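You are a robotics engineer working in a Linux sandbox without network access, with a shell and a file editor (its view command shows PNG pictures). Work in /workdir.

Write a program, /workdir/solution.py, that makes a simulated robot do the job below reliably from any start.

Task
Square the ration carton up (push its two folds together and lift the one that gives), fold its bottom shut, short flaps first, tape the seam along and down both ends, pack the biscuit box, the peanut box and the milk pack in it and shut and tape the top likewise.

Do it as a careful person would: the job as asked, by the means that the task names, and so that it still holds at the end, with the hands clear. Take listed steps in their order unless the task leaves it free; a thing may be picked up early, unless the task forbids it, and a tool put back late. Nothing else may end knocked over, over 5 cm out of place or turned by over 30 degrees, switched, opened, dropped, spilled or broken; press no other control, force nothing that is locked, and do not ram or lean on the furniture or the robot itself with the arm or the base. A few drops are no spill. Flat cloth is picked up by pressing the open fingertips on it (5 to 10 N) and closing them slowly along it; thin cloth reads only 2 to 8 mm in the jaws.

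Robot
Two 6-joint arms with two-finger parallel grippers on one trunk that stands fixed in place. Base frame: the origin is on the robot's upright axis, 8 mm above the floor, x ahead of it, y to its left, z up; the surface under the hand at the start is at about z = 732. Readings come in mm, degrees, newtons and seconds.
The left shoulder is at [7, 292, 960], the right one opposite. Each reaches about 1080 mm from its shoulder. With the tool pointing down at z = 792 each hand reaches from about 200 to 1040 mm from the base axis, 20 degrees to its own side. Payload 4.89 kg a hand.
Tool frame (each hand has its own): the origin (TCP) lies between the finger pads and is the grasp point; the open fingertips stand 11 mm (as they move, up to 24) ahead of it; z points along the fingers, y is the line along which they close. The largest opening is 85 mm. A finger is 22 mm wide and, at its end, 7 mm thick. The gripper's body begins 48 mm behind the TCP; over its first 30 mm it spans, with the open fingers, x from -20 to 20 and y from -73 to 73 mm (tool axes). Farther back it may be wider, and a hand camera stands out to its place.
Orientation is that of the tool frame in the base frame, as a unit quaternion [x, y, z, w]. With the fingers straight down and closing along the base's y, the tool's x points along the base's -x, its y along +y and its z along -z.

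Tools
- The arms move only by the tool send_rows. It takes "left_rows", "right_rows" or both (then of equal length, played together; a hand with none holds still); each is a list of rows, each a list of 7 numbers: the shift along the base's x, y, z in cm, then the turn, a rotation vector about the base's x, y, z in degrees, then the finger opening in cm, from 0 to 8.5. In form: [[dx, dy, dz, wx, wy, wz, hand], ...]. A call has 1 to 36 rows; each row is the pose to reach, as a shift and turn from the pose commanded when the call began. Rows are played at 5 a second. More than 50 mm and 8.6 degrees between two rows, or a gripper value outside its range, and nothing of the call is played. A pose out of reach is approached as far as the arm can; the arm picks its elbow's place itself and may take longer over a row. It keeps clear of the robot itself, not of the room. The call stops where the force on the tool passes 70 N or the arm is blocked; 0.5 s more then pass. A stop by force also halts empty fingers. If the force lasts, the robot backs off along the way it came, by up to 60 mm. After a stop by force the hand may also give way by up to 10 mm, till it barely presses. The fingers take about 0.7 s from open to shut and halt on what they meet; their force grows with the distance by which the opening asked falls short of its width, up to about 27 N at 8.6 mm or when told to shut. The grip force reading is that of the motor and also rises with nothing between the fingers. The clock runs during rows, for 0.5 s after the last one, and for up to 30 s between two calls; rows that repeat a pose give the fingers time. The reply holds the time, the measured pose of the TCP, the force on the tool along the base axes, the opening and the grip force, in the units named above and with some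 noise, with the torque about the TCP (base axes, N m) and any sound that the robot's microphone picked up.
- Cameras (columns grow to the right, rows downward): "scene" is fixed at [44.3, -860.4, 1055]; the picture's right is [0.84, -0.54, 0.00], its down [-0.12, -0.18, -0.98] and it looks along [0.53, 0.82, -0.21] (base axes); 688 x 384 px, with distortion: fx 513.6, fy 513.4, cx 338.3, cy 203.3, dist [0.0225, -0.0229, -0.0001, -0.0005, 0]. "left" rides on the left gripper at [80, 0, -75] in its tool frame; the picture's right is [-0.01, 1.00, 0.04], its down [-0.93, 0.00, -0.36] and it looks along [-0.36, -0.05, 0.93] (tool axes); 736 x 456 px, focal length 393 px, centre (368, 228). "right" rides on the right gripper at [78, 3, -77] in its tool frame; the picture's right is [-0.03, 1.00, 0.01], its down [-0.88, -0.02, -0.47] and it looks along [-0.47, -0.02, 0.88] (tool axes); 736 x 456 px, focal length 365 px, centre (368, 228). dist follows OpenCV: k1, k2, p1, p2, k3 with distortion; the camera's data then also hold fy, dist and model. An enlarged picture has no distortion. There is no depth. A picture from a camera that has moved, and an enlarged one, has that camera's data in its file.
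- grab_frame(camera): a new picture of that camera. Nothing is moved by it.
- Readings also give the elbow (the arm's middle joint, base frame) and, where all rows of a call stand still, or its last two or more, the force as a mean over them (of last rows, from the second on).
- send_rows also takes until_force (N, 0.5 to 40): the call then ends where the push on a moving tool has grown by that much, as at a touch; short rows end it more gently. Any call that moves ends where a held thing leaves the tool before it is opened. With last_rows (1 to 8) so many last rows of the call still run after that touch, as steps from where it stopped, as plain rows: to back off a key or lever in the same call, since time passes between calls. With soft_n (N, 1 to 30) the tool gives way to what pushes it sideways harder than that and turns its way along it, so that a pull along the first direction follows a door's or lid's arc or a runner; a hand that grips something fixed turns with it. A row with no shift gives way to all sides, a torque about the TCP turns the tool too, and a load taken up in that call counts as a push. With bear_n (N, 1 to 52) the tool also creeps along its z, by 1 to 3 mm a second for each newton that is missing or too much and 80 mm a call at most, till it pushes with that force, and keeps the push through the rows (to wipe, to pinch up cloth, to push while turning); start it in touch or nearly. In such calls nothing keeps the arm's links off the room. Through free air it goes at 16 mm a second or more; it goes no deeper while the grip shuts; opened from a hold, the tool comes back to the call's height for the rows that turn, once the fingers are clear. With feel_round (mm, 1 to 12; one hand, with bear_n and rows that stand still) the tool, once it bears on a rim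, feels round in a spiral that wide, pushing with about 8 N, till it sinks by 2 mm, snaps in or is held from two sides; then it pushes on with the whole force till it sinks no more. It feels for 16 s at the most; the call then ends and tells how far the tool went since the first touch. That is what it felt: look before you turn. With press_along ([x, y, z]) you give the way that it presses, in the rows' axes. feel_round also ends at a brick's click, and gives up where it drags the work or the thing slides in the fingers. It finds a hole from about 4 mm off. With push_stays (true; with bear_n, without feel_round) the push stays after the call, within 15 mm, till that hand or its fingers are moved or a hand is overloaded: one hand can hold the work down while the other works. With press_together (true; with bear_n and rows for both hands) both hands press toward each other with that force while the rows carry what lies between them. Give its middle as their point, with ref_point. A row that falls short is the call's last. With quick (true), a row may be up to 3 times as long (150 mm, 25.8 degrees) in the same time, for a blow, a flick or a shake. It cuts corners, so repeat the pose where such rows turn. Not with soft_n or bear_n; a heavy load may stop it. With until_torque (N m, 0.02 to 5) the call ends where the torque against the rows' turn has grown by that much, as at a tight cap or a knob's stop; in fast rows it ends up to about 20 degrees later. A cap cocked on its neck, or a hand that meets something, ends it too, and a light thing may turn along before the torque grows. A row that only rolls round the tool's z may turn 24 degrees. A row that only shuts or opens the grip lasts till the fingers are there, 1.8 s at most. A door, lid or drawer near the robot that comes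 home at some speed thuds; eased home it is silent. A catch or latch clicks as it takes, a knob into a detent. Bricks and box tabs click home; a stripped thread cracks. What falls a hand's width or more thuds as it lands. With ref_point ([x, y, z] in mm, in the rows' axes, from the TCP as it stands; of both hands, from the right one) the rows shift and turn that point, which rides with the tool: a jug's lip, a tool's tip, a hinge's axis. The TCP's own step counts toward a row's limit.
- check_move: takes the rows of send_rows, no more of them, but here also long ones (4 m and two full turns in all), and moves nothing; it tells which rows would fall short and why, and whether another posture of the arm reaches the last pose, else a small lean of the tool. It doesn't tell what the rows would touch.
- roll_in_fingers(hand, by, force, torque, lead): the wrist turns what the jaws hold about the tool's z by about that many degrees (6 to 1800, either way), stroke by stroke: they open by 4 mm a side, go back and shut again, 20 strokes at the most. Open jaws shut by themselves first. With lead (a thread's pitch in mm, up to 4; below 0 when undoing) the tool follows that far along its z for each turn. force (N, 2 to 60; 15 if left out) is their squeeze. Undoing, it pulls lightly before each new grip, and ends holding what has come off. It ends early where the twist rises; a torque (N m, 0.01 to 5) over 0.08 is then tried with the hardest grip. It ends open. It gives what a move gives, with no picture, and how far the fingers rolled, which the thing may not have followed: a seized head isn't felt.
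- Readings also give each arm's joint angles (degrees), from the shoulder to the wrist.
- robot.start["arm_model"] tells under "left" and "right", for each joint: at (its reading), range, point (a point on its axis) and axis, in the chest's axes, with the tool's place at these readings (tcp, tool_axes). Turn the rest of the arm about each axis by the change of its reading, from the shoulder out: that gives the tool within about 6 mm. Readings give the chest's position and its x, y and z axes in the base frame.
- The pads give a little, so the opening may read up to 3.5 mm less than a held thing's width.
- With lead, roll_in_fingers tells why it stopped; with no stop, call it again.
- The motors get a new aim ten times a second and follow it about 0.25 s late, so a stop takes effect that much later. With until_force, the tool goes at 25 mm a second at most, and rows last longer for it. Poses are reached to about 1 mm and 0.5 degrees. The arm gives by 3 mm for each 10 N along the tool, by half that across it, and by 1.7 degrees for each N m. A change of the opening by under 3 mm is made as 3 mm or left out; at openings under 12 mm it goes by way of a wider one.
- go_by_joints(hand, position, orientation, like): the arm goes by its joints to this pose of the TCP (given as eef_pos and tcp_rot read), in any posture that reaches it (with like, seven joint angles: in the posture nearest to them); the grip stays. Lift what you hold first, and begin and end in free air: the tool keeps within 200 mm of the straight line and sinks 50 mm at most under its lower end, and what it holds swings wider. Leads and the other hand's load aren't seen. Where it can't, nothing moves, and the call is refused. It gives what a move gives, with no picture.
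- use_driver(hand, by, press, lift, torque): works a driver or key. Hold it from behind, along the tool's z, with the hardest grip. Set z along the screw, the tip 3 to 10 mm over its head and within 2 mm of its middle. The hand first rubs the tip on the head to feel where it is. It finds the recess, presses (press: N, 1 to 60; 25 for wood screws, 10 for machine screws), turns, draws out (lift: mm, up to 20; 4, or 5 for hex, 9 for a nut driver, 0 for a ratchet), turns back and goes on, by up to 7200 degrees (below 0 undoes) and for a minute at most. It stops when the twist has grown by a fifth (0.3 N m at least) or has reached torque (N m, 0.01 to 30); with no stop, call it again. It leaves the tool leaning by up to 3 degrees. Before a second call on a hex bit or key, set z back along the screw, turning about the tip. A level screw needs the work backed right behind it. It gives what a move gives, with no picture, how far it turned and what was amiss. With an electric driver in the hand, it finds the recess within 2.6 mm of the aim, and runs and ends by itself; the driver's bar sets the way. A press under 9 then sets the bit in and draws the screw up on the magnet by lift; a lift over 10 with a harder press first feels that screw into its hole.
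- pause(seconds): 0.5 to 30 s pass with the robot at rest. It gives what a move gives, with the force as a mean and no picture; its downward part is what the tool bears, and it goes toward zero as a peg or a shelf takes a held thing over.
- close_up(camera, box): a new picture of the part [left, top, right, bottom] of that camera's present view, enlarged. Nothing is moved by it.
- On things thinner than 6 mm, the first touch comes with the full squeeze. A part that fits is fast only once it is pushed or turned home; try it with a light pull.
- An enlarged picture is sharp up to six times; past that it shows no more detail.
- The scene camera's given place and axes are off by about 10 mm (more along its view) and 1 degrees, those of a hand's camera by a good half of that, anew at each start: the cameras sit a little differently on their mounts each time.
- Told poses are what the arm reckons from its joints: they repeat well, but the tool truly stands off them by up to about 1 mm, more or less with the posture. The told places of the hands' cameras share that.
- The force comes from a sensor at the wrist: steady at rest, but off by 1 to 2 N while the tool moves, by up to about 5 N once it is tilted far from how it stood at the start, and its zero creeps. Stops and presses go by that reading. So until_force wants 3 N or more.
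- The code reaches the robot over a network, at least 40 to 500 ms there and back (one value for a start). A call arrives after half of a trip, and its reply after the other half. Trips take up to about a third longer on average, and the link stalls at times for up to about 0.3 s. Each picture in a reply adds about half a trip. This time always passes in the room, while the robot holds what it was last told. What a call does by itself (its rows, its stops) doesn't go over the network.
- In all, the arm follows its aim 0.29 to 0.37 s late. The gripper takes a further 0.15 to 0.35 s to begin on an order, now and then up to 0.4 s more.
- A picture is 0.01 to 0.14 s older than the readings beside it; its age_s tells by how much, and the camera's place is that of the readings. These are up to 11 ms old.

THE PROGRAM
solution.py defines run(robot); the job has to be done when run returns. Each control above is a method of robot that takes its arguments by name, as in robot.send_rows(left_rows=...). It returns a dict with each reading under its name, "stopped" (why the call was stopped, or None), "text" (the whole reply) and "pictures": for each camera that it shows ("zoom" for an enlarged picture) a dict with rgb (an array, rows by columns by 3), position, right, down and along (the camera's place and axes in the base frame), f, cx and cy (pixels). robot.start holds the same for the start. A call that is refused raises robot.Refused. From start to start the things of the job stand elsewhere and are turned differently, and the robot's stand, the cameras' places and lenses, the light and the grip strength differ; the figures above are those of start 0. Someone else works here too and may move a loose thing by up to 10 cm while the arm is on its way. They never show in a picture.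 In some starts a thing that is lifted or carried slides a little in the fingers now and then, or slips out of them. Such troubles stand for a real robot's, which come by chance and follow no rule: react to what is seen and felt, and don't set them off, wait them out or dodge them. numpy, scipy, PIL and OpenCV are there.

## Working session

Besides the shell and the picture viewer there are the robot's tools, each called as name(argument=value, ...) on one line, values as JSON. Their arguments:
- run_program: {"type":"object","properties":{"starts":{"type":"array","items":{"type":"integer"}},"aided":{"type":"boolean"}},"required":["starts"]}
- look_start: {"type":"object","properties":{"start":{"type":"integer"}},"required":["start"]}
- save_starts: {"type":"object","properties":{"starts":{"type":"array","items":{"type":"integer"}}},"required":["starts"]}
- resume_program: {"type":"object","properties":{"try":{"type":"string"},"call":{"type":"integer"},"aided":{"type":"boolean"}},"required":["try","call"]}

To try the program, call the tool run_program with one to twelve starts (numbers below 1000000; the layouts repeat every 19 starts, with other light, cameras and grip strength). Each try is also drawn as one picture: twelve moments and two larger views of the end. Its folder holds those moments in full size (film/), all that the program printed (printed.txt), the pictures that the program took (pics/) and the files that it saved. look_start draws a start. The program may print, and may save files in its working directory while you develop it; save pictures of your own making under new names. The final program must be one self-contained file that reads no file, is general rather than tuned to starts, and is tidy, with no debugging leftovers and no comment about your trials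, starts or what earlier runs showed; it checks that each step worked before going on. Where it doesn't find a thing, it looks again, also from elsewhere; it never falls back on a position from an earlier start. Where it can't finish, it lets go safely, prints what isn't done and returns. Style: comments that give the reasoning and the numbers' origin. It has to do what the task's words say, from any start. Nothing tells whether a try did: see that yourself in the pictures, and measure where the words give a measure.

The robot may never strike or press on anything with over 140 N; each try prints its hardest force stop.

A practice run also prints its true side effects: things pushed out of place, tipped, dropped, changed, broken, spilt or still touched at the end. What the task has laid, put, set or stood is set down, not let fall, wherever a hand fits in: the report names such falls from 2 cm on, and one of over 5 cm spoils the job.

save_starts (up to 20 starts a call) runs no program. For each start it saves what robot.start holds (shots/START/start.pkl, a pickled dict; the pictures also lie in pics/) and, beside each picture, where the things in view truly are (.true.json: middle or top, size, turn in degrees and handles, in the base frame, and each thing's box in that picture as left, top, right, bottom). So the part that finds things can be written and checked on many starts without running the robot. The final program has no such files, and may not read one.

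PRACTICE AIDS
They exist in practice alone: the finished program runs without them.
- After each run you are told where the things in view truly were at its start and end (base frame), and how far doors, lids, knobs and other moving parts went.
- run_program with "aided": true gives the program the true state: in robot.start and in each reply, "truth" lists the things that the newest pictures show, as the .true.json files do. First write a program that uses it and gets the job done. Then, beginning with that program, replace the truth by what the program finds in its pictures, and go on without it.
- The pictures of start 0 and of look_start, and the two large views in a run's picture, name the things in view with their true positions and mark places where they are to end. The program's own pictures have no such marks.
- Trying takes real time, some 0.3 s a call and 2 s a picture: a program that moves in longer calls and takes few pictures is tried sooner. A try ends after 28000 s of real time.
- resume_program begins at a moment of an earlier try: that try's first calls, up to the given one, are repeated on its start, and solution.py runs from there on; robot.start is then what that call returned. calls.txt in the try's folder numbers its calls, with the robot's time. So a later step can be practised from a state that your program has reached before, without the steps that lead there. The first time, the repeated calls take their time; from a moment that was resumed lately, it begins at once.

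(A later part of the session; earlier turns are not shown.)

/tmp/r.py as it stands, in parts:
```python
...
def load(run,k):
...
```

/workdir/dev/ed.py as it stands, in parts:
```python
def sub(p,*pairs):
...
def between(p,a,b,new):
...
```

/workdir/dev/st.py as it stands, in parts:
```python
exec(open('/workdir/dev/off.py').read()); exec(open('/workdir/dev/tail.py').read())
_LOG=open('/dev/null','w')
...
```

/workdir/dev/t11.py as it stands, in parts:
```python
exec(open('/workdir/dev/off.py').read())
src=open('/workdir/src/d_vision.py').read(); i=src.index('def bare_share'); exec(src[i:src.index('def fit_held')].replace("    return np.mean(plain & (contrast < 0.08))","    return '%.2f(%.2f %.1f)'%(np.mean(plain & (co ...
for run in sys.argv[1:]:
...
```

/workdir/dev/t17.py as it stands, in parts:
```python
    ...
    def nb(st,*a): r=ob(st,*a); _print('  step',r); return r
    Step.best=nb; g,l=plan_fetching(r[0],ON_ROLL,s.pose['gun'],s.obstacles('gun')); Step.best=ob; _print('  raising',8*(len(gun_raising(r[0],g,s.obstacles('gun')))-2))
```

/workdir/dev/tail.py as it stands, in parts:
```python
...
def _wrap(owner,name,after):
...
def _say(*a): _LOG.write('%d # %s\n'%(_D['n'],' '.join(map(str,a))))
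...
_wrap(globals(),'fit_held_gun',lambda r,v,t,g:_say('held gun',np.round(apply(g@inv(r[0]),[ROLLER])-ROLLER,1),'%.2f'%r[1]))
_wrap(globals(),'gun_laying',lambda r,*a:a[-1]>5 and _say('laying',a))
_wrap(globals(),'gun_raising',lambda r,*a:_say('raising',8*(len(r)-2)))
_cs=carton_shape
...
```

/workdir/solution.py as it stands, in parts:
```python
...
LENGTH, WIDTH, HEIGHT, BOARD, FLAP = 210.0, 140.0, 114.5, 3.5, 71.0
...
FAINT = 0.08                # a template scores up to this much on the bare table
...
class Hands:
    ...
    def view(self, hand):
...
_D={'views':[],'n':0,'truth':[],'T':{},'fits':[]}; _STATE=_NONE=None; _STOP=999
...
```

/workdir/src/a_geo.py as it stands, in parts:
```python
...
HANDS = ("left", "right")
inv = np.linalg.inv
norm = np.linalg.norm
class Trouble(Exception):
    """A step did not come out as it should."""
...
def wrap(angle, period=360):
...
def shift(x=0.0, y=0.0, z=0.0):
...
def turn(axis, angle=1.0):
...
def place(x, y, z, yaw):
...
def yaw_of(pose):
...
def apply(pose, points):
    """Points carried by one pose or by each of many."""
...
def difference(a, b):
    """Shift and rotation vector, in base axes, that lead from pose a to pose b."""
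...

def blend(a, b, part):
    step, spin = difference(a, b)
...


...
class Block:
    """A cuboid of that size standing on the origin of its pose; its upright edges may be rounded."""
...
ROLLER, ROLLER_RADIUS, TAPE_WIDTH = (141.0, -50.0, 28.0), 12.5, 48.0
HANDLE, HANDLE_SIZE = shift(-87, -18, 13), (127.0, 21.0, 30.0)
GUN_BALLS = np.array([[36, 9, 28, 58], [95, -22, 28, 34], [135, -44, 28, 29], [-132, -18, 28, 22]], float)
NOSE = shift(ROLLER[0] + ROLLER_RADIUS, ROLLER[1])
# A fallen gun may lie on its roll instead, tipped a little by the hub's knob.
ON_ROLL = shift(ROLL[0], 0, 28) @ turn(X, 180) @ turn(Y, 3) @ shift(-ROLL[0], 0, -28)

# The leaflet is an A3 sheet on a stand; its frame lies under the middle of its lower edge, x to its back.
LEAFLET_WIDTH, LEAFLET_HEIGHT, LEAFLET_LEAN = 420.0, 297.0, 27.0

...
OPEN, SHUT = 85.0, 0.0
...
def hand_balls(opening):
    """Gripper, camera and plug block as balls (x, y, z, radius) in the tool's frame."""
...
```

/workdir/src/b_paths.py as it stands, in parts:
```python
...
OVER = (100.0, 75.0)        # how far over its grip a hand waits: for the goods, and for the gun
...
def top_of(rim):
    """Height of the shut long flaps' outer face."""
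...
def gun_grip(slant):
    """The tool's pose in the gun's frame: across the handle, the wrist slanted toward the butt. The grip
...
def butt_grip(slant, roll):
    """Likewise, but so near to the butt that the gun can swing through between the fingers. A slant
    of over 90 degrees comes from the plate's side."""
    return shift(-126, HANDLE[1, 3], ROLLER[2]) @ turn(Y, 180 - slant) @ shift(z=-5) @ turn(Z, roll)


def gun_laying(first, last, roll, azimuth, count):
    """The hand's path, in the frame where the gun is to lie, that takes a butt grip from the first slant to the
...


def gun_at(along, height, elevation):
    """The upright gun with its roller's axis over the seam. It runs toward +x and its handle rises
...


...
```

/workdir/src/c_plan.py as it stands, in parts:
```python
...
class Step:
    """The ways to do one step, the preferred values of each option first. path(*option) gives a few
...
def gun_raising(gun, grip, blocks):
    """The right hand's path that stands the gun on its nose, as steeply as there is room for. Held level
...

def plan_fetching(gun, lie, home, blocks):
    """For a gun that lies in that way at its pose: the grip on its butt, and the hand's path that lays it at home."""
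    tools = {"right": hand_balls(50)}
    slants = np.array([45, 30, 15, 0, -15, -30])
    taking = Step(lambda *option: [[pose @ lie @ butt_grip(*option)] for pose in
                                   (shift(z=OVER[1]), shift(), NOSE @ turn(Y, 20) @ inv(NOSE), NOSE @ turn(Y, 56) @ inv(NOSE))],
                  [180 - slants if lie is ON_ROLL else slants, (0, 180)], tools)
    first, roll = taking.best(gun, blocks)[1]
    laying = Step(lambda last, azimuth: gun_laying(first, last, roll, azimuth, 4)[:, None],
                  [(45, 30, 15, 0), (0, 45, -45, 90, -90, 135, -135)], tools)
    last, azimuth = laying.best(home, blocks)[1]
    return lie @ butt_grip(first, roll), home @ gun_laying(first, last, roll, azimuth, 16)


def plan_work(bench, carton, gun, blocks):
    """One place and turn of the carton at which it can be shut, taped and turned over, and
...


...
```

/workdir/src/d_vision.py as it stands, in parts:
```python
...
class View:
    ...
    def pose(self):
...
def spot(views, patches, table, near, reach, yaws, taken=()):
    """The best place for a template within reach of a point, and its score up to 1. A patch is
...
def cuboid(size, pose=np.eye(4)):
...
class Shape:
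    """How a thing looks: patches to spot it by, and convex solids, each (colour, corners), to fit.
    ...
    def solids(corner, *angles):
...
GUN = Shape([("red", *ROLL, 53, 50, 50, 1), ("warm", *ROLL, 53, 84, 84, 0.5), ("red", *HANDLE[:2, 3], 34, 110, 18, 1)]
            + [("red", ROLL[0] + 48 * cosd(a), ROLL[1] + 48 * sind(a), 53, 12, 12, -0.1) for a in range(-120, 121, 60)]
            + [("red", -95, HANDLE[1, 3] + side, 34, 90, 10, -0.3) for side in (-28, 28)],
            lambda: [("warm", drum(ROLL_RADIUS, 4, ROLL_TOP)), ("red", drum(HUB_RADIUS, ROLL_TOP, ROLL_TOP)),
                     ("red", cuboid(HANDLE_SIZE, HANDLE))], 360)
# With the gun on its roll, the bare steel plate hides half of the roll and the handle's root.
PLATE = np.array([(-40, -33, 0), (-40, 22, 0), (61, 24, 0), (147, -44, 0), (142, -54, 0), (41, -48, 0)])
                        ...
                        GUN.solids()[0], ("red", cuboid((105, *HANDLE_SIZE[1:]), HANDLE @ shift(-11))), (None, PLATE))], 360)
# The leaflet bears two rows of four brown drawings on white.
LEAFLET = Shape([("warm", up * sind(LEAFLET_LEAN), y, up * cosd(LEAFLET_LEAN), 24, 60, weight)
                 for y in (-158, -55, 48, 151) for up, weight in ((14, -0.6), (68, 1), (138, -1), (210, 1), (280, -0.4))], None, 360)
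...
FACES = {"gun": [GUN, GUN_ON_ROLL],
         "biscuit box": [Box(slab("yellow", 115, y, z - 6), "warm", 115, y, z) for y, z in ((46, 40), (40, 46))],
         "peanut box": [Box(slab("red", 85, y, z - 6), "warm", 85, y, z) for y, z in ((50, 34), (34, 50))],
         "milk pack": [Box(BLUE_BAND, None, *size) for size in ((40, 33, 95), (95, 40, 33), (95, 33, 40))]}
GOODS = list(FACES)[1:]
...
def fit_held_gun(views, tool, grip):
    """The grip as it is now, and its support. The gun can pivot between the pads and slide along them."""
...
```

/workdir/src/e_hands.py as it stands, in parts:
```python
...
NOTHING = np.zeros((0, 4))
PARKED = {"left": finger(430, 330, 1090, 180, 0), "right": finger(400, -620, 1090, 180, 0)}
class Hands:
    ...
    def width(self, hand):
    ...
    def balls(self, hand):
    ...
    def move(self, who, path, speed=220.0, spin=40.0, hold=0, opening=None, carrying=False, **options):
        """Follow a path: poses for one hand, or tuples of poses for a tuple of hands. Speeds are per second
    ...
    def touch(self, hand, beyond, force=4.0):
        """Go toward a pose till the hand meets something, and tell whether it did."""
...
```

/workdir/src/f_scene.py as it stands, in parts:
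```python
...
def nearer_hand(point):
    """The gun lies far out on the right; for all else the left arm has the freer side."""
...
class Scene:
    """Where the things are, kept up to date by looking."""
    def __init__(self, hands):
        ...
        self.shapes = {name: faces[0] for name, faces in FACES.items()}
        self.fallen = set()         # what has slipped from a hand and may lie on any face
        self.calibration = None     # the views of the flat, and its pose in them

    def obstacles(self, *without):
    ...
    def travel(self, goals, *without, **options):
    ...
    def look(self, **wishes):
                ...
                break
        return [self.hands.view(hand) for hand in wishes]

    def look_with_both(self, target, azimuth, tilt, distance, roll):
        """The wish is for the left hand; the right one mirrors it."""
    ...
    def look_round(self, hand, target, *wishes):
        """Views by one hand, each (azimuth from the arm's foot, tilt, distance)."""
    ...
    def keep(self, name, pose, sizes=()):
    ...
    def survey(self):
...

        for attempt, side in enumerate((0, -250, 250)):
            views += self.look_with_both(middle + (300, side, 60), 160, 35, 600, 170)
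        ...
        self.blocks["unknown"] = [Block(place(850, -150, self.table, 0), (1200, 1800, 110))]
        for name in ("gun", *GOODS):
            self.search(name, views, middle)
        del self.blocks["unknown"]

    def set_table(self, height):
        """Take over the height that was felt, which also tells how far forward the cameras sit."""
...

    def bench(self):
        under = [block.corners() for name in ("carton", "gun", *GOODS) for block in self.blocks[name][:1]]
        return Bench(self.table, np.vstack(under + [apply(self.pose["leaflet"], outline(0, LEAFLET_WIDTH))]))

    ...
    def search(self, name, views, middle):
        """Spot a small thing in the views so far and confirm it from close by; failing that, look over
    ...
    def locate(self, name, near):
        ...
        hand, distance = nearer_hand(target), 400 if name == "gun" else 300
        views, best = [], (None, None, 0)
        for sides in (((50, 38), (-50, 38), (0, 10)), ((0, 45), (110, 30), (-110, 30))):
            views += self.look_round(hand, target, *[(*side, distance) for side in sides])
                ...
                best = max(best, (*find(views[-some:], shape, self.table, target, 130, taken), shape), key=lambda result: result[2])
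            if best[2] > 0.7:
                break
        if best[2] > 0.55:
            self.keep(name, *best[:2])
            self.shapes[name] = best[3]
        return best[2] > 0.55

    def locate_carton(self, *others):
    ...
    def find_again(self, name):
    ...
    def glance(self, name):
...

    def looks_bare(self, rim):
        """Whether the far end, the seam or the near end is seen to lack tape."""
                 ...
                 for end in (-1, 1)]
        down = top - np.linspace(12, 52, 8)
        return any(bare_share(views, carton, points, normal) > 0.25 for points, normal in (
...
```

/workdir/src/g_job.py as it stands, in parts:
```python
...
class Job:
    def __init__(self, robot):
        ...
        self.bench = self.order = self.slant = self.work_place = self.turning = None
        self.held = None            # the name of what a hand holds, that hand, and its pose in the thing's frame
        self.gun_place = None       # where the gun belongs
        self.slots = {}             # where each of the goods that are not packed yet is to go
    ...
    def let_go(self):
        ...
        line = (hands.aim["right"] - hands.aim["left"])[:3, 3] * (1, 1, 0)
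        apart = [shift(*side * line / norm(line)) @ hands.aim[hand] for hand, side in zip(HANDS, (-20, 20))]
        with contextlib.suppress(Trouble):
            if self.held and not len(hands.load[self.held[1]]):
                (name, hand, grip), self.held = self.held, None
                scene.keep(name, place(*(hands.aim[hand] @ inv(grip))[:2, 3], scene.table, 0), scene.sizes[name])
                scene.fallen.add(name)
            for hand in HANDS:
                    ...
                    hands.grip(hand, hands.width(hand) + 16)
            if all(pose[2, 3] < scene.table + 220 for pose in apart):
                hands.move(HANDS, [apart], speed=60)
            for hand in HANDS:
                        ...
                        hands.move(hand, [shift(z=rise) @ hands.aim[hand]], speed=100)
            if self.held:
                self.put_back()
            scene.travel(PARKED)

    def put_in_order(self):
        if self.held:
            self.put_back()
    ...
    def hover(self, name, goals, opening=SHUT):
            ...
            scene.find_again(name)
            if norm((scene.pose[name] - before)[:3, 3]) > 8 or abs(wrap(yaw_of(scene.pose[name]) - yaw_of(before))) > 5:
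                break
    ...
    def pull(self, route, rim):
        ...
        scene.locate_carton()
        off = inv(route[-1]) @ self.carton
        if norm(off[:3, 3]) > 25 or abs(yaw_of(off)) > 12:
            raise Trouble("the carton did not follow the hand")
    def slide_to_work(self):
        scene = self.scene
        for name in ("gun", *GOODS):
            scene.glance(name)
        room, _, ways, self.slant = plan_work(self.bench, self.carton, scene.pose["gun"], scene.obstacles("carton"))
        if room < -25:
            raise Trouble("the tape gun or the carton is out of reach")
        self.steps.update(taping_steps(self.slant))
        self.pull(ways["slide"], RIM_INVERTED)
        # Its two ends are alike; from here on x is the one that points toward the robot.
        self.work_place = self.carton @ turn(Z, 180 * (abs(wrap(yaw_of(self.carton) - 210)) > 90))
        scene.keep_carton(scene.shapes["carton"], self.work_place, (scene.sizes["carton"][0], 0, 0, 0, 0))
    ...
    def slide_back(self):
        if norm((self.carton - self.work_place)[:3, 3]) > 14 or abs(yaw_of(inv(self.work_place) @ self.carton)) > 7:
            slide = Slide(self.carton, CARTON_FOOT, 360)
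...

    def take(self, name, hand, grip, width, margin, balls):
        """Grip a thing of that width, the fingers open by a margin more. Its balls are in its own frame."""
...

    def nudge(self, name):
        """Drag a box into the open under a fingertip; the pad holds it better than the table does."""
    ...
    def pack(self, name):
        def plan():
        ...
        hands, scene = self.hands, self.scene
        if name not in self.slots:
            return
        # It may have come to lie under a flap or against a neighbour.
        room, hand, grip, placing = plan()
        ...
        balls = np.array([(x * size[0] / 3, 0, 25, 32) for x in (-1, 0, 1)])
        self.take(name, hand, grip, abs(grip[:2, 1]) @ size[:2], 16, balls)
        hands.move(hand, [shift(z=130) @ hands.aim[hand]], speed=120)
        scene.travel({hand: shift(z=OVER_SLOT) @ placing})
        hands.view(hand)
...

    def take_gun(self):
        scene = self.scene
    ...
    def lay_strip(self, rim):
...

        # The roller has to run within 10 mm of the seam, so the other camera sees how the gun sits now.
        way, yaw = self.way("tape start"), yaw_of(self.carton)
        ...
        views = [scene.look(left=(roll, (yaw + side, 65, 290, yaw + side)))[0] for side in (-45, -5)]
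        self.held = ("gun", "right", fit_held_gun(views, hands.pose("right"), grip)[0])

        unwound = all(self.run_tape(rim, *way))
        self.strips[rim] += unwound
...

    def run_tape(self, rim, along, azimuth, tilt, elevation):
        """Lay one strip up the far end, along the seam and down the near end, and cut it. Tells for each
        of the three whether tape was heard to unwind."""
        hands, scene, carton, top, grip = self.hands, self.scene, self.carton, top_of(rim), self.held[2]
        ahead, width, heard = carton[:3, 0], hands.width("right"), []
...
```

```bash
cd /workdir
grep -h "held gun" runs/03[78]*/log.txt | awk '{print $NF}' | sort | tr '\n' ' '; echo; grep -h "still gun" runs/03[78]*/log.txt runs/040*/log.txt | grep hover | awk '{print $NF}' | tr '\n' ' '; echo
python3 - <<'EOF'
import sys; sys.path.insert(0,'dev')
from ed import *
between('src/a_geo.py','# A fallen gun may lie','\n# The leaflet is an A3','''ON_ROLL = shift(z=2 * ROLLER[2]) @ turn(X, 180)          # as it may lie after a fall
''')
between('src/b_paths.py','def gun_laying(','def gun_at(','''def gun_hoisting(lie, roll, slant, ahead):
    """From over the butt of a gun that lies in that way, down to it and up until the gun hangs from the upright hand."""
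    return [shift(part * ahead, 0, height) @ lie @ butt_grip(90 + lie[2, 2] * ((1 - part) * slant - 90), roll)
            for part, height in ((0, OVER[1]), (0, 0), (0.15, 120), (0.5, 240), (1, 310))]


def gun_laying(roll, slant):
    """Stand the hanging gun on its nose and lower the butt to just over the table, which pivots the gun
    between the pads. Any steeper at the outset, the nose would jam."""
    path = [NOSE @ turn(Y, elevation) @ inv(NOSE) @ butt_grip(angle, roll) for elevation, angle in np.linspace((62, 90), (4, slant), 9)]
    return [shift(z=50) @ path[0], *path]


''')
between('src/c_plan.py','def plan_fetching(','def plan_work(bench','''def plan_fetching(gun, lie, home, blocks):
    """For a gun that has fallen: the right hand's grip on it once it hangs, and the paths that hoist it and lay it at home."""
    def best(path, frame, *choices):
        room, way = Step(lambda *option: np.array(path(*option))[:, None], choices, {"right": hand_balls(50)}).best(frame, blocks)
        return room, frame @ np.array(path(*way))

    plans = []
    for roll in (0, 180):
        rooms, paths = zip(best(lambda *way: gun_hoisting(lie, roll, *way), gun, (0, 15, -15, 30, -30, 45, -45), (150, 75, 0, -60)),
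                           best(lambda slant: gun_laying(roll, slant), home, (30, 15, 45, 0)))
        plans.append((min(rooms) + sum(rooms) / 10, butt_grip(90, roll), *paths))
    return max(plans, key=lambda plan: plan[0])[1:]


''')
between('src/d_vision.py','# With the gun on its roll','# The leaflet bears two rows','''# On its roll the gun is tipped a little by the hub's knob, and the steel plate hides half the roll and the handle's root.
PLATE = np.array([(-40, -33, 0), (-40, 22, 0), (61, 24, 0), (147, -44, 0), (142, -54, 0), (41, -48, 0)])
GUN_ON_ROLL = Shape([("red", -98, 18, 34, 100, 18, 1), ("warm", 44, -46, 48, 60, 24, 1), ("warm", 10, 8, 56, 80, 36, -0.5)]
                    + [("red", -98, 18 + side, 34, 90, 10, -0.3) for side in (-28, 28)],
                    lambda: [(colour, apply(ON_ROLL @ shift(-1.5, 0, 2) @ turn(Y, 3), corners)) for colour, corners in (
                        GUN.solids()[0], ("red", cuboid((105, *HANDLE_SIZE[1:]), HANDLE @ shift(-11))), (None, PLATE))], 360)
''')
sub('src/f_scene.py',
'''        views, best = [], (None, None, 0)
''','''        views, best, enough = [], (None, None, 0), 0.42 if name == "gun" else 0.55
''',
'''            if best[2] > 0.7:
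                break
        if best[2] > 0.55:
''','''            if best[2] > 0.7:
                break
        if best[2] > enough:
''',
'''            self.shapes[name] = best[3]
        return best[2] > 0.55''','''            self.shapes[name] = best[3]
            self.fallen.discard(name)
        return best[2] > enough''',
'# what has slipped from a hand and may lie on any face','# what has slipped from a hand and may now lie anywhere, on any face')
between('src/f_scene.py','        for attempt, side in enumerate((0, -250, 250)):','    def set_table','''        self.find_leaflet(views, middle)
        self.blocks["unknown"] = [Block(place(850, -150, self.table, 0), (1200, 1800, 110))]
        for name in FACES:
            self.search(name, views, middle)
        del self.blocks["unknown"]

    def find_leaflet(self, views, middle):
        """It stands somewhere behind the work. The views that this takes are added to those given."""
        for side in (0, -250, 250):
            views += self.look_with_both(middle + (300, side, 60), 160, 35, 600, 170)
            leaflet, score = spot(views, LEAFLET.patches, self.table, middle, 520, range(-90, 91, 3), self.blocks["carton"])
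            if score > 0.3:
                return self.keep("leaflet", leaflet)
        raise Trouble("the leaflet, which the arms have to keep clear of, was not found")

''')
sub('src/f_scene.py','for name in ("carton", "gun", *GOODS) for block','for name in ("carton", *FACES) for block')
sub('src/g_job.py',
"        self.held = None            # the name of what a hand holds, that hand, and its pose in the thing's frame\n",
"        self.held = None            # the name of what a hand holds, that hand, and its path for putting it back\n",
'''                (name, hand, grip), self.held = self.held, None
                scene.keep(name, place(*(hands.aim[hand] @ inv(grip))[:2, 3], scene.table, 0), scene.sizes[name])
''','''                (name, hand, _), self.held = self.held, None
                scene.keep(name, place(*hands.aim[hand][:2, 3], scene.table, 0), scene.sizes[name])
''',
'''        if self.held:
            self.put_back()
        self.scene.locate_carton()
        if "gun" in self.scene.fallen:
            self.fetch_gun()
''','''        scene = self.scene
        if self.held:
            self.put_back()
        scene.locate_carton()
        if "gun" in scene.fallen:   # it is heavy enough to have pushed the leaflet along
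            scene.find_leaflet([], scene.pose["leaflet"][:3, 3] - 220 * X)
            scene.find_again("gun")
        if self.gun_place is not None and (scene.shapes["gun"] is not GUN or apart(scene.pose["gun"], self.gun_place, 30, 15)):
            self.fetch_gun()
''',
'''            if norm((scene.pose[name] - before)[:3, 3]) > 8 or abs(wrap(yaw_of(scene.pose[name]) - yaw_of(before))) > 5:''',
'''            if apart(scene.pose[name], before, 20, 10):''',
'''        off = inv(route[-1]) @ self.carton
        if norm(off[:3, 3]) > 25 or abs(yaw_of(off)) > 12:''','''        if apart(self.carton, route[-1], 25, 12):''',
'''        if norm((self.carton - self.work_place)[:3, 3]) > 14 or abs(yaw_of(inv(self.work_place) @ self.carton)) > 7:''',
'''        if apart(self.carton, self.work_place, 14, 7):''',
'''        apart = [shift(*side * line / norm(line)) @ hands.aim[hand] for hand, side in zip(HANDS, (-20, 20))]''',
'''        parted = [shift(*side * line / norm(line)) @ hands.aim[hand] for hand, side in zip(HANDS, (-20, 20))]''',
'''for pose in apart):
                hands.move(HANDS, [apart], speed=60)''','''for pose in parted):
                hands.move(HANDS, [parted], speed=60)''',
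'''        for name in ("gun", *GOODS):
            scene.glance(name)''','''        for name in FACES:
            scene.glance(name)''')
sub('src/a_geo.py','def blend(a, b, part):','''def apart(a, b, mm, degrees):
    step, spin = difference(a, b)
    return norm(step) > mm or norm(spin) > degrees


def blend(a, b, part):''')
between('src/g_job.py','    def take(self, name','    def nudge(self','''    def take(self, name, hand, grip, width, margin, squeeze):
        """Grip a thing of that width: the fingers come open by a margin more and shut to a squeeze less."""
        hands, scene = self.hands, self.scene
        self.hover(name, lambda: {**PARKED, hand: shift(z=OVER[name == "gun"]) @ scene.pose[name] @ grip}, width + margin)
        if hands.move(hand, [scene.pose[name] @ grip], speed=25, hold=2, until_force=5):
            raise Trouble(f"the fingers came down on the {name}")
        hands.grip(hand, width - squeeze)
        if not hands.opening[hand] + 0.7 < hands.width(hand) or abs(hands.width(hand) - width) > 6:
            raise Trouble(f"the {name} was not gripped")
        del scene.blocks[name]

    def hold(self, name, hand, grip, balls, way_back):
        """Note what a hand holds. The grip and the balls are in the thing's frame; the way back ends just over the table."""
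        self.held = (name, hand, way_back)
        self.hands.load[hand] = np.c_[apply(inv(grip), balls[:, :3]), balls[:, 3]]

    def release(self, margin):
        hand, self.held = self.held[1], None
        self.hands.load[hand] = NOTHING
        self.hands.grip(hand, self.hands.width(hand) + margin)

    def put_back(self):
        hands, scene, (name, hand, path) = self.hands, self.scene, self.held
        scene.travel({**PARKED, hand: path[0]})
        with contextlib.suppress(OutOfReach):       # a little off its place it lies just as well
            hands.move(hand, path, speed=120, spin=30)
        with contextlib.suppress(OutOfReach):
            hands.touch(hand, shift(z=-40) @ path[-1], 7 if name == "gun" else 5)
        self.release(28 if name == "gun" else 18)
        scene.keep(name, self.gun_place.copy() if name == "gun" else scene.pose[name], scene.sizes[name])
        hands.move(hand, [shift(z=OVER[name == "gun"]) @ hands.aim[hand]], speed=120)

    def fetch_gun(self):
        """Bring a fallen gun back to its place and onto its plate. In a light grip on its butt it swings
        nose down, whichever side was up; a hard grip then keeps it so."""
        hands, scene, seen = self.hands, self.scene, self.scene.pose["gun"]
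        lie = ON_ROLL if scene.shapes["gun"] is GUN_ON_ROLL else shift()
        hanging, hoisting, laying = plan_fetching(seen, lie, self.gun_place, scene.obstacles("gun"))
        self.take("gun", "right", inv(seen) @ hoisting[1], HANDLE_SIZE[1], 29, 2)
        self.hold("gun", "right", hanging, GUN_BALLS, laying)
        hands.move("right", hoisting[2:], speed=80, hold=3)
        hands.grip("right", SHUT)
        scene.shapes["gun"] = GUN
        self.put_back()
        if not scene.locate("gun", self.gun_place):
            scene.fallen.add("gun")
            raise Trouble("the gun did not come to lie on its plate")

''')
sub('src/g_job.py',
'''        self.take(name, hand, grip, abs(grip[:2, 1]) @ size[:2], 16, balls)
        hands.move(hand, [shift(z=130) @ hands.aim[hand]], speed=120)
''','''        self.take(name, hand, grip, abs(grip[:2, 1]) @ size[:2], 16, 7)
        way_back = [shift(z=height) @ hands.aim[hand] for height in (130, 25)]
        self.hold(name, hand, grip, balls, way_back)
        hands.move(hand, way_back[:1], speed=120)
''')
between('src/g_job.py','    def take_gun(self):','        # The roller has to run','''    def hold_gun(self, grip):
        way_back = shift(z=5) @ np.array(gun_raising(self.gun_place, grip, self.scene.obstacles())[::-1])
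        self.hold("gun", "right", grip, GUN_BALLS, way_back)

    def lay_strip(self, rim):
        hands, scene, grip = self.hands, self.scene, gun_grip(self.slant)
        scene.find_again("gun")
        self.take("gun", "right", grip, HANDLE_SIZE[1], 29, HANDLE_SIZE[1])
        if self.gun_place is None:
            self.gun_place = scene.pose["gun"]
        self.hold_gun(grip)
        hands.move("right", gun_raising(scene.pose["gun"], grip, scene.obstacles()), spin=42)

''')
sub('src/g_job.py',
'''        self.held = ("gun", "right", fit_held_gun(views, hands.pose("right"), grip)[0])

        unwound = all(self.run_tape(rim, *way))''','''        grip, support = fit_held_gun(views, hands.pose("right"), grip)
        if support < 0.3:
            raise Trouble("the gun does not sit right in the fingers")
        self.hold_gun(grip)

        unwound = all(self.run_tape(rim, grip, *way))''',
'def run_tape(self, rim, along,','def run_tape(self, rim, grip, along,',
'hands, scene, carton, top, grip = self.hands, self.scene, self.carton, top_of(rim), self.held[2]','hands, scene, carton, top = self.hands, self.scene, self.carton, top_of(rim)')
sub('dev/tail.py',"_wrap(globals(),'gun_laying',lambda r,*a:a[-1]>5 and _say('laying',a))\n","")
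s=open('dev/x_fell.py').read(); open('dev/x_fell.py','w').write(s[:s.index('_sd=Job')])
s=open('dev/t17.py').read(); open('dev/t17.py','w').write(s[:s.index("    Step.best=nb; g,l")]+"""    if '16' in run: s.keep('leaflet',place(904,-153,s.table,10)@shift(-96.5))
    Step.best=nb; plan_fetching(r[0],ON_ROLL,s.pose['gun'],s.obstacles('gun')); Step.best=ob
""")
EOF
python3 dev/t17.py | grep step; sed -n 212,217p runs/038_start2/calls.txt; sed -n 216,222p runs/038_start2/log.txt | cut -c1-100
```

```text
0.39 0.43 0.43 0.44 0.45 0.46 0.47 0.47 0.47 0.49 0.49 0.49 0.49 0.50 0.50 0.50 0.51 0.51 0.52 0.52 0.52 0.52 0.52 0.53 0.54 0.55 0.55 0.55 0.55 0.55 0.55 0.56 0.56 0.56 0.57 0.57 0.57 0.57 0.58 0.59 0.59 0.60 0.62 0.63 
0.62 0.64 0.62 0.63 0.62 0.57 0.75 0.78 0.74 0.74 0.64 0.64 0.64 0.67 0.56 0.56 0.56 0.54 0.54 0.60 0.56 0.79 0.55 0.55 0.84 0.82 0.79 0.67 0.60 0.74 0.74 0.32 0.38 0.74 0.74 0.37 0.39 0.53 0.56 0.69 0.79 0.73 0.84 0.80 0.80 0.80 0.84 0.83 0.76 
  step (np.float64(18.330766790808823), (-45, 150))
  step (np.float64(35.0), (30,))
  step (np.float64(18.330766790808823), (-45, 150))
  step (np.float64(-13.428287223479174), (30,))
  step (np.float64(35.0), (0, 0))
  step (np.float64(35.0), (15,))
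  step (np.float64(35.0), (0, 0))
  step (np.float64(11.897873752777343), (30,))
  step (np.float64(13.991949574710986), (0, 150))
  step (np.float64(35.0), (30,))
  step (np.float64(12.528865082038749), (-15, 150))
  step (np.float64(-13.095869566249092), (30,))
212 450.8 s send_rows
213 452.2 s send_rows
214 452.7 s check_move
215 455.8 s send_rows
216 456.4 s check_move
217 459.6 s send_rows
212 # PRINT Letting go, because the load slipped from the fingers.
213 t452 let_go/persist L(-0.1 -0.5 0.3) R(-2.0 0.7 0.8) w 85.1 0.0  
215 t456 T/let_go L(-0.1 -0.6 0.3) R(0.5 -0.2 -0.1) w 85.1 0.0  
217 t460 T/locate_carton L(-1.5 -0.2 -0.2) R(1.0 -0.8 -0.1) w 0.0 0.0  
218 = W87 B 90 90 90 90 T 0 - 0 2 C[669, -210, 869] y-11.0 t90 M[ 685.5 -140.5  869. ]
219 # fit locate_carton/persist (685.4 -140.7 741.6 168.5) [88.1 89.6 89.9 89.5 85.6] 0.77 from (686
221 t466 T/looks_bare L(-1.2 -0.3 0.0) R(0.8 0.7 0.3) w 0.0 0.0  
```

```bash
cd /workdir && sed -i 's/if support < 0.3:$/if support < 0.25:/' src/g_job.py && dev/mk.sh resume 038_start2 6 7 dev/x_fell.py && echo "_HOME,_STRIPS,_N=(649.5,-474.7,-25.7),1,215" >> solution.py
```

```text
162 # STAGE 6 tape the bottom
```

resume_program(try="038_start2", call=215, aided=true)

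```text
start 2: the program ran to its end; ended at 563 s after 62 calls; force stops 0; side effects: none; picture: runs/041_start2/film.png
truly, at the start (base frame, mm): ration carton middle [646.0, -164.0, 744.0], turned -23.0 degrees; biscuit box middle [537.0, 94.0, 761.0], turned 79.0 degrees; ration carton inside top [627.0, -210.0, 816.0], turned -23.0 degrees; peanut box middle [704.0, 208.0, 758.0], turned -176.0 degrees; milk pack middle [670.0, 80.0, 788.0], turned -14.0 degrees; ration carton left bottom flap middle [580.0, -231.0, 750.0], turned to 0.0 degrees (shut 90.0, open 0.0); ration carton front bottom flap middle [611.0, -248.0, 744.0], turned to 0.0 degrees (shut 90.0, open 0.0); red tape gun middle [649.0, -475.0, 771.0], turned -25.0 degrees; ration carton left wall middle [614.0, -150.0, 750.0], turned to 2.0 degrees (shut 90.0, open 0.0); ration carton back bottom flap middle [741.0, -302.0, 753.0], turned to 0.0 degrees (shut 90.0, open 0.0); ration carton left top flap middle [647.0, -70.0, 750.0], turned to 0.0 degrees (shut 90.0, open 0.0); ration carton right bottom flap middle [774.0, -312.0, 746.0], turned to -0.0 degrees (shut 90.0, open 0.0); ration carton front top flap middle [681.0, -79.0, 744.0], turned to 0.0 degrees (shut 90.0, open 0.0); ration carton back wall middle [776.0, -217.0, 753.0], turned to 178.0 degrees (shut 90.0, open 0.0)
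truly, at the end (base frame, mm): ration carton middle [669.0, -210.0, 869.0], turned -11.0 degrees; biscuit box middle [537.0, 94.0, 761.0], turned 79.0 degrees; ration carton inside top [683.0, -140.0, 918.0], turned -11.0 degrees; peanut box middle [704.0, 208.0, 758.0], turned -176.0 degrees; milk pack middle [670.0, 80.0, 788.0], turned -14.0 degrees; ration carton left bottom flap middle [616.0, -128.0, 920.0], turned to 90.0 degrees (shut 90.0, open 0.0); ration carton left wall middle [581.0, -119.0, 869.0], turned to 87.4 degrees (shut 90.0, open 0.0); ration carton front bottom flap middle [676.0, -175.0, 924.0], turned to 90.3 degrees (shut 90.0, open 0.0); ration carton back bottom flap middle [696.0, -106.0, 924.0], turned to 90.3 degrees (shut 90.0, open 0.0); ration carton left top flap middle [581.0, -119.0, 781.0], turned to 0.0 degrees (shut 90.0, open 0.0); ration carton back wall middle [703.0, -71.0, 869.0], turned to 92.6 degrees (shut 90.0, open 0.0); ration carton front top flap middle [669.0, -210.0, 777.0], turned to 0.4 degrees (shut 90.0, open 0.0); ration carton back top flap middle [703.0, -72.0, 777.0], turned to 2.0 degrees (shut 90.0, open 0.0); ration carton right wall middle [790.0, -162.0, 869.0], turned to 87.4 degrees (shut 90.0, open 0.0); ration carton right top flap middle [790.0, -162.0, 781.0], turned to -0.0 degrees (shut 90.0, open 0.0)
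truly, parts that move: ration carton left bottom flap turns from 90 (shut) to 0 (open) degrees: 0 at the start, 0 to 147.4 on the way, 90 at the end; ration carton front bottom flap turns from 90 (shut) to 0 (open) degrees: 0 at the start, -1.5 to 90.3 on the way, 90.3 at the end; ration carton left wall turns from 90 (shut) to 0 (open) degrees: 2 at the start, 2 to 135 on the way, 87.4 at the end; ration carton back bottom flap turns from 90 (shut) to 0 (open) degrees: 0 at the start, -1.5 to 90.3 on the way, 90.3 at the end; ration carton left top flap turns from 90 (shut) to 0 (open) degrees: 0 at the start, 0 to 0 on the way, 0 at the end; ration carton right bottom flap turns from 90 (shut) to 0 (open) degrees: -0 at the start, -0 to 144.2 on the way, 90 at the end; ration carton front top flap turns from 90 (shut) to 0 (open) degrees: 0 at the start, 0 to 0.9 on the way, 0.4 at the end; ration carton back wall turns from 90 (shut) to 0 (open) degrees: 178 at the start, 45 to 178 on the way, 92.6 at the end
Letting go, because dev: slipped.
real 145
```

```bash
cd /workdir && grep -v -E '^[0-9]+ t[0-9]+ T/.*[0-9]  $' runs/041_start2/log.txt | grep -v " = W\| spot find/" | cut -c1-150;  dev/mk.sh resume 038_start16 6 8 dev/x_fell.py && echo "_HOME,_STRIPS,_N=(621.3,-595.2,-26.6),0,224" >> solution.py
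```

```text
215 # PRINT Letting go, because dev: slipped.
220 # fit locate_carton/put_in_order/persist (685.7 -140.8 741.6 168.6) [88.  89.6 89.9 90.7 86.4] 0.74 from (686.3 -140.9 741.6 167.3)
224 # spot find_leaflet/put_in_order/persist (919.9 -172.5 741.6 -6.0) 0.77
230 # spot <genexpr>/search/find_again (709.7 -506.8 741.6 130.0) 0.56
230 # spot <genexpr>/search/find_again (733.7 -506.8 741.6 -30.0) 0.77
239 # fit locate/search/find_again (743.8 -510.4 741.6 -49.0) [] 0.28 from 
239 # fit locate/search/find_again (749.0 -508.0 741.6 -30.6) [] 0.54 from 
248 # fit locate/search/find_again (743.5 -520.0 741.6 -57.6) [] 0.09 from 
248 # fit locate/search/find_again (748.6 -504.7 741.6 -30.5) [] 0.56 from 
248 # fit locate/search/find_again (734.6 -517.9 741.6 -55.2) [] 0.07 from 
248 # fit locate/search/find_again (748.9 -506.2 741.6 -30.2) [] 0.45 from 
252 # fit still_there/hover/take (749.0 -498.9 741.6 -31.8) [] 0.83 from (748.6 -504.7 741.6 -30.5)
252 # still gun hover/take/fetch_gun 0.83
253 t516 take/fetch_gun/put_in_order L(-0.1 -0.6 0.3) R(1.0 0.0 -0.8) w 50.2 49.8  
254 t518 grip/take/fetch_gun L(0.2 -0.8 1.0) R(1.7 0.6 -0.6) w 50.2 22.4  
255 t524 fetch_gun/put_in_order/persist L(-0.1 -0.7 0.3) R(0.3 0.1 -4.6) w 50.2 22.0  
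256 t526 grip/fetch_gun/put_in_order L(0.1 -0.7 0.3) R(0.5 0.1 -4.5) w 50.2 22.0  
259 t537 put_back/fetch_gun/put_in_order L(0.2 -0.5 0.5) R(0.5 0.0 -0.7) w 50.2 22.0  
260 t538 touch/put_back/fetch_gun L(0.2 -0.5 0.3) R(1.5 0.8 -2.0) w 50.2 22.0  ['stopped in row 4 (right hand): touch']
261 t540 grip/release/put_back L(-0.1 -0.5 -0.2) R(1.9 1.1 -1.7) w 50.2 50.5  
262 t542 put_back/fetch_gun/put_in_order L(-0.1 -0.2 0.2) R(1.7 -0.2 -1.2) w 50.2 50.5  
265 = MOVED red tape gun (array([ 749., -498.,  770.]), -32.0, 176) -> (array([ 652., -478.,  771.]), -26.0, 0)
271 # fit locate/fetch_gun/put_in_order (652.0 -477.3 741.6 -26.6) [] 0.86 from 
277 # tape bare False
277 # STAGE 7 tip the carton onto its end
277 # PRINT real 145
193 # STAGE 6 tape the bottom
```

resume_program(try="038_start16", call=224, aided=true)

```text
start 16: the program ran to its end; ended at 651 s after 180 calls; force stops 0; side effects: none; picture: runs/042_start16/film.png
truly, at the start (base frame, mm): ration carton middle [501.0, -210.0, 741.0], turned -113.0 degrees; biscuit box middle [307.0, -36.0, 759.0], turned 111.0 degrees; ration carton inside top [456.0, -191.0, 813.0], turned -113.0 degrees; peanut box middle [377.0, 222.0, 756.0], turned 44.0 degrees; milk pack middle [424.0, 64.0, 786.0], turned -26.0 degrees; ration carton back top flap middle [530.0, -375.0, 750.0], turned to 0.0 degrees (shut 90.0, open 0.0); ration carton right top flap middle [512.0, -406.0, 744.0], turned to -0.0 degrees (shut 90.0, open 0.0); red tape gun middle [621.0, -595.0, 768.0], turned -27.0 degrees; ration carton back wall middle [446.0, -339.0, 750.0], turned to 178.0 degrees (shut 90.0, open 0.0); ration carton right wall middle [432.0, -371.0, 744.0], turned to 2.0 degrees (shut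 90.0, open 0.0); ration carton front top flap middle [585.0, -247.0, 741.0], turned to 0.0 degrees (shut 90.0, open 0.0); ration carton right bottom flap middle [352.0, -336.0, 744.0], turned to -0.0 degrees (shut 90.0, open 0.0); ration carton back bottom flap middle [362.0, -302.0, 750.0], turned to 0.0 degrees (shut 90.0, open 0.0); ration carton left top flap middle [596.0, -213.0, 748.0], turned to 0.0 degrees (shut 90.0, open 0.0); leaflet middle [776.0, -167.0, 872.0], turned -88.0 degrees; ration carton left bottom flap middle [435.0, -143.0, 748.0], turned to 0.0 degrees (shut 90.0, open 0.0)
truly, at the end (base frame, mm): ration carton middle [473.0, -160.0, 848.0], turned 69.0 degrees; biscuit box middle [307.0, -36.0, 759.0], turned 111.0 degrees; peanut box middle [377.0, 222.0, 756.0], turned 44.0 degrees; milk pack middle [424.0, 64.0, 786.0], turned -26.0 degrees; ration carton left top flap middle [417.0, -66.0, 955.0], turned to 0.0 degrees (shut 90.0, open 0.0); ration carton left wall middle [498.0, -98.0, 955.0], turned to 87.3 degrees (shut 90.0, open 0.0); ration carton back top flap middle [441.0, 7.0, 848.0], turned to 0.6 degrees (shut 90.0, open 0.0); ration carton front top flap middle [389.0, -126.0, 848.0], turned to 0.7 degrees (shut 90.0, open 0.0); ration carton front bottom flap middle [538.0, -147.0, 850.0], turned to 90.3 degrees (shut 90.0, open 0.0); ration carton back wall middle [526.0, -27.0, 848.0], turned to 92.7 degrees (shut 90.0, open 0.0); ration carton back bottom flap middle [565.0, -80.0, 846.0], turned to 90.3 degrees (shut 90.0, open 0.0)
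truly, parts that move: ration carton back top flap turns from 90 (shut) to 0 (open) degrees: 0 at the start, -0.1 to 0.8 on the way, 0.6 at the end; ration carton right top flap turns from 90 (shut) to 0 (open) degrees: -0 at the start, -0 to -0 on the way, -0 at the end; ration carton back wall turns from 90 (shut) to 0 (open) degrees: 178 at the start, 45 to 178 on the way, 92.7 at the end; ration carton right wall turns from 90 (shut) to 0 (open) degrees: 2 at the start, 2 to 135 on the way, 87.3 at the end; ration carton front top flap turns from 90 (shut) to 0 (open) degrees: 0 at the start, 0 to 1.4 on the way, 0.7 at the end; ration carton right bottom flap turns from 90 (shut) to 0 (open) degrees: -0 at the start, -0 to 145.8 on the way, 90 at the end; ration carton back bottom flap turns from 90 (shut) to 0 (open) degrees: 0 at the start, -1.2 to 90.3 on the way, 90.3 at the end; ration carton left top flap turns from 90 (shut) to 0 (open) degrees: 0 at the start, 0 to 0 on the way, 0 at the end
Letting go, because dev: slipped.
Letting go, because the load slipped from the fingers.
real 378
```

```bash
cd /workdir && grep -v -E '^[0-9]+ t[0-9]+ T/.*[0-9]  $' runs/042_start16/log.txt | grep -v " = W\| spot find/\|run_tape/\|# fit\|roll/" | cut -c1-170
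```

```text
224 # PRINT Letting go, because dev: slipped.
233 # spot find_leaflet/put_in_order/persist (816.4 -174.6 739.2 12.0) 0.70
239 # spot <genexpr>/search/find_again (590.4 -410.9 739.2 -140.0) 0.40
239 # spot <genexpr>/search/find_again (674.4 -350.9 739.2 -140.0) 0.73
260 # still gun hover/take/fetch_gun 0.62
261 t415 take/fetch_gun/put_in_order L(-0.8 0.1 -0.3) R(-1.4 -1.2 -0.6) w 50.5 50.0  
262 t417 grip/take/fetch_gun L(-0.7 -0.1 0.1) R(-1.0 -1.8 -0.5) w 50.5 22.0  
263 t423 fetch_gun/put_in_order/persist L(-0.9 -0.5 -0.2) R(-0.2 -0.7 -4.8) w 50.5 22.0  
264 t425 grip/fetch_gun/put_in_order L(-1.1 -0.3 0.0) R(-0.4 -1.3 -5.5) w 50.5 22.0  
267 t430 put_back/fetch_gun/put_in_order L(-0.4 -0.4 0.3) R(0.4 0.3 0.4) w 50.5 5.5  ['stopped in row 12 (right hand): the held thing left the tool']
267 # PRINT Letting go, because the load slipped from the fingers.
268 t432 grip/let_go/persist L(-0.5 -0.3 0.5) R(0.6 0.4 0.6) w 50.5 22.0  
269 t434 let_go/persist L(-0.3 -0.2 0.3) R(-0.1 0.0 0.1) w 50.5 22.0  
279 # spot find_leaflet/put_in_order/persist (812.4 -174.6 739.2 12.0) 0.80
282 = MOVED red tape gun (array([ 690., -356.,  767.]), -140.0, 176) -> (array([ 605., -627.,  768.]), -29.0, 0)
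285 # spot <genexpr>/search/find_again (600.8 -625.8 739.2 -30.0) 1.00
285 # spot <genexpr>/search/find_again (558.8 -571.8 739.2 20.0) 0.63
297 # still gun hover/take/fetch_gun 0.79
298 t468 take/fetch_gun/put_in_order L(-0.7 -0.4 0.4) R(-0.6 -0.6 0.3) w 50.5 50.5  
299 t470 grip/take/fetch_gun L(-0.8 -0.4 0.4) R(-1.1 -1.0 -0.1) w 50.5 22.0  
300 t476 fetch_gun/put_in_order/persist L(-0.8 -0.2 0.4) R(-0.7 -0.5 -5.3) w 50.5 22.0  
301 t478 grip/fetch_gun/put_in_order L(-0.7 -0.4 0.1) R(-0.9 -0.4 -5.3) w 50.5 22.0  
304 t485 put_back/fetch_gun/put_in_order L(-0.5 -0.2 -0.1) R(0.6 -0.3 -0.7) w 50.5 22.0  
305 t487 touch/put_back/fetch_gun L(-0.7 0.1 -0.3) R(2.0 -1.0 1.0) w 50.5 22.0  ['stopped in row 9 (right hand): touch']
306 t489 grip/release/put_back L(-0.7 0.2 0.0) R(0.6 -0.3 0.6) w 50.5 49.5  
307 t490 put_back/fetch_gun/put_in_order L(-0.8 -0.4 0.2) R(0.7 -0.2 -0.3) w 50.5 49.5  
310 = MOVED red tape gun (array([ 605., -627.,  768.]), -29.0, 0) -> (array([ 634., -603.,  768.]), -27.0, 0)
328 # still gun hover/take/lay_strip 0.42
340 # still gun hover/take/lay_strip 0.39
341 t529 take/lay_strip/tape L(-0.7 -0.1 0.5) R(0.9 -0.2 1.6) w 50.0 49.5  
342 t531 grip/take/lay_strip L(-0.2 0.1 0.4) R(0.0 -0.5 1.7) w 50.0 22.0  
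342 # raising 72
342 # raising 72
343 t534 lay_strip/tape/persist L(-0.4 0.2 -0.2) R(-1.8 -1.8 -6.5) w 50.0 22.0  
343 # way tape start (80, 0, 28, 86) 35
351 # held gun [[ -2.4  -0.9 -12.3]] 0.63
351 # raising 72
367 # way tape end (-40, 35, 38) 14
376 # tape heard [True, True, True]
379 t614 put_back/lay_strip/tape L(-0.5 -0.1 0.1) R(-0.1 0.5 -0.2) w 85.2 22.0  
380 t616 touch/put_back/lay_strip L(-0.5 -0.4 0.3) R(0.6 0.7 1.0) w 85.2 22.0  ['stopped in row 3 (right hand): touch']
381 t618 grip/release/put_back L(-0.7 -0.3 0.1) R(0.2 0.7 1.1) w 85.2 50.8  
382 t619 put_back/lay_strip/tape L(-0.4 0.0 0.4) R(0.6 0.3 0.9) w 85.2 50.5  
392 # tape bare False
392 # STAGE 7 tip the carton onto its end
392 # way over (-1, -36, 33) 27
404 # STAGE 8 set it upright
404 # PRINT real 378
```

```bash
cd /workdir && python3 - <<'EOF'
import sys; sys.path.insert(0,'dev')
from ed import *
sub('src/b_paths.py','shift(-126, HANDLE','shift(-116, HANDLE')
sub('src/f_scene.py','''    def looks_bare(self, rim):''','''    def lies_in_carton(self, name):
        middle = self.pose["carton"][:3, 3]
        views = self.look_round(nearer_hand(middle), middle + 30 * Z, (60, 10, 440), (-60, 10, 440))
        return any(spot(views, shape.patches, self.table + 2 * BOARD, middle, 70, range(0, 180, 10))[1] > 3 * FAINT for shape in FACES[name])

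    def looks_bare(self, rim):''',
'np.linspace(12, 52, 8)','np.linspace(12, 56, 8)')
sub('src/g_job.py',
'''        if name not in self.slots:
            return
''','''        if name in scene.fallen and scene.lies_in_carton(name):
            scene.fallen.remove(name)
            del self.slots[name], scene.blocks[name]
        if name not in self.slots:
            return
''',
'        hands.view(hand)\n','')
EOF
cat > dev/x_drop.py <<'EOF'

# dev: let each of the goods fall once, at a given share of its travel
_tr=Scene.travel
def _travel(s,goals,*a,**k):
    job=_D['job']; h=s.hands
    if job.held and job.held[0] in _DROP:
        name,hand,_=job.held; part,tilt=_DROP.pop(name)
        if part==1: _tr(s,goals,*a,**k)
        else:
            p=blend(h.aim[hand],goals[hand],part); p[2,3]=max(p[2,3],h.aim[hand][2,3]); h.move(hand,[p@turn(Y,-tilt)@turn(X,tilt/2)])
        w=h.opening[hand]; h.load[hand]=NOTHING; h.grip(hand,w+25); h.grip(hand,w)
        raise Trouble('dev: dropped '+name)
    return _tr(s,goals,*a,**k)
Scene.travel=_travel
EOF
dev/mk.sh resume 038_start11 11 14 dev/x_drop.py && echo "_DROP={'biscuit box':(0.15,30),'peanut box':(1,0),'milk pack':(0.1,25)}" >> solution.py
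```

```text
274 # STAGE 11 pack the biscuit box
```

resume_program(try="038_start11", call=274, aided=true)

```text
start 11: the program ran to its end; ended at 1289 s after 473 calls; force stops 0; side effects: wj biscuits was dropped, not set down; biscuit box was let fall 11 cm into its place; picture: runs/043_start11/film.png
truly, at the start (base frame, mm): ration carton middle [456.0, -147.0, 737.0], turned -78.0 degrees; biscuit box middle [401.0, 203.0, 755.0], turned -81.0 degrees; ration carton inside top [407.0, -157.0, 809.0], turned -78.0 degrees; peanut box middle [333.0, 54.0, 752.0], turned -35.0 degrees; milk pack middle [440.0, 66.0, 784.0], turned -97.0 degrees; ration carton right top flap middle [577.0, -300.0, 739.0], turned to -0.0 degrees (shut 90.0, open 0.0); ration carton back top flap middle [574.0, -265.0, 746.0], turned to 0.0 degrees (shut 90.0, open 0.0); ration carton right wall middle [492.0, -318.0, 739.0], turned to 2.0 degrees (shut 90.0, open 0.0); ration carton back wall middle [485.0, -284.0, 746.0], turned to 178.0 degrees (shut 90.0, open 0.0); red tape gun middle [529.0, -539.0, 764.0], turned 34.0 degrees; leaflet middle [797.0, -205.0, 868.0], turned -80.0 degrees; ration carton right bottom flap middle [406.0, -336.0, 739.0], turned to -0.0 degrees (shut 90.0, open 0.0); ration carton back bottom flap middle [395.0, -303.0, 746.0], turned to 0.0 degrees (shut 90.0, open 0.0); ration carton front top flap middle [545.0, -128.0, 737.0], turned to 0.0 degrees (shut 90.0, open 0.0); ration carton left top flap middle [534.0, -95.0, 743.0], turned to 0.0 degrees (shut 90.0, open 0.0); ration carton left wall middle [448.0, -113.0, 743.0], turned to 2.0 degrees (shut 90.0, open 0.0)
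truly, at the end (base frame, mm): ration carton middle [470.0, -206.0, 792.0], turned 158.0 degrees; red tape gun middle [531.0, -539.0, 764.0], turned 34.0 degrees
truly, parts that move: ration carton right top flap turns from 90 (shut) to 0 (open) degrees: -0 at the start, -0.2 to -0 on the way, -0.2 at the end; ration carton back top flap turns from 90 (shut) to 0 (open) degrees: 0 at the start, -88.1 to 1.1 on the way, -51.6 at the end; ration carton right wall turns from 90 (shut) to 0 (open) degrees: 2 at the start, 2 to 135 on the way, 87.3 at the end; ration carton back wall turns from 90 (shut) to 0 (open) degrees: 178 at the start, 45 to 178 on the way, 92.7 at the end; ration carton right bottom flap turns from 90 (shut) to 0 (open) degrees: -0 at the start, -0 to 145.2 on the way, 89.9 at the end; ration carton back bottom flap turns from 90 (shut) to 0 (open) degrees: 0 at the start, -0.4 to 90.3 on the way, 90.2 at the end; ration carton front top flap turns from 90 (shut) to 0 (open) degrees: 0 at the start, -88.5 to 1.1 on the way, -51.8 at the end; ration carton left top flap turns from 90 (shut) to 0 (open) degrees: 0 at the start, 0 to 0 on the way, 0 at the end
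Letting go, because dev: dropped biscuit box.
Letting go, because the biscuit box was not found.
Letting go, because the biscuit box was not found.
Letting go, because the biscuit box was not found.
Not done: pack the biscuit box; pack the peanut box; pack the milk pack; slide the carton back; fold the top's short flaps; fold the top's long flaps; tape the top; take the hands away
real 773
```

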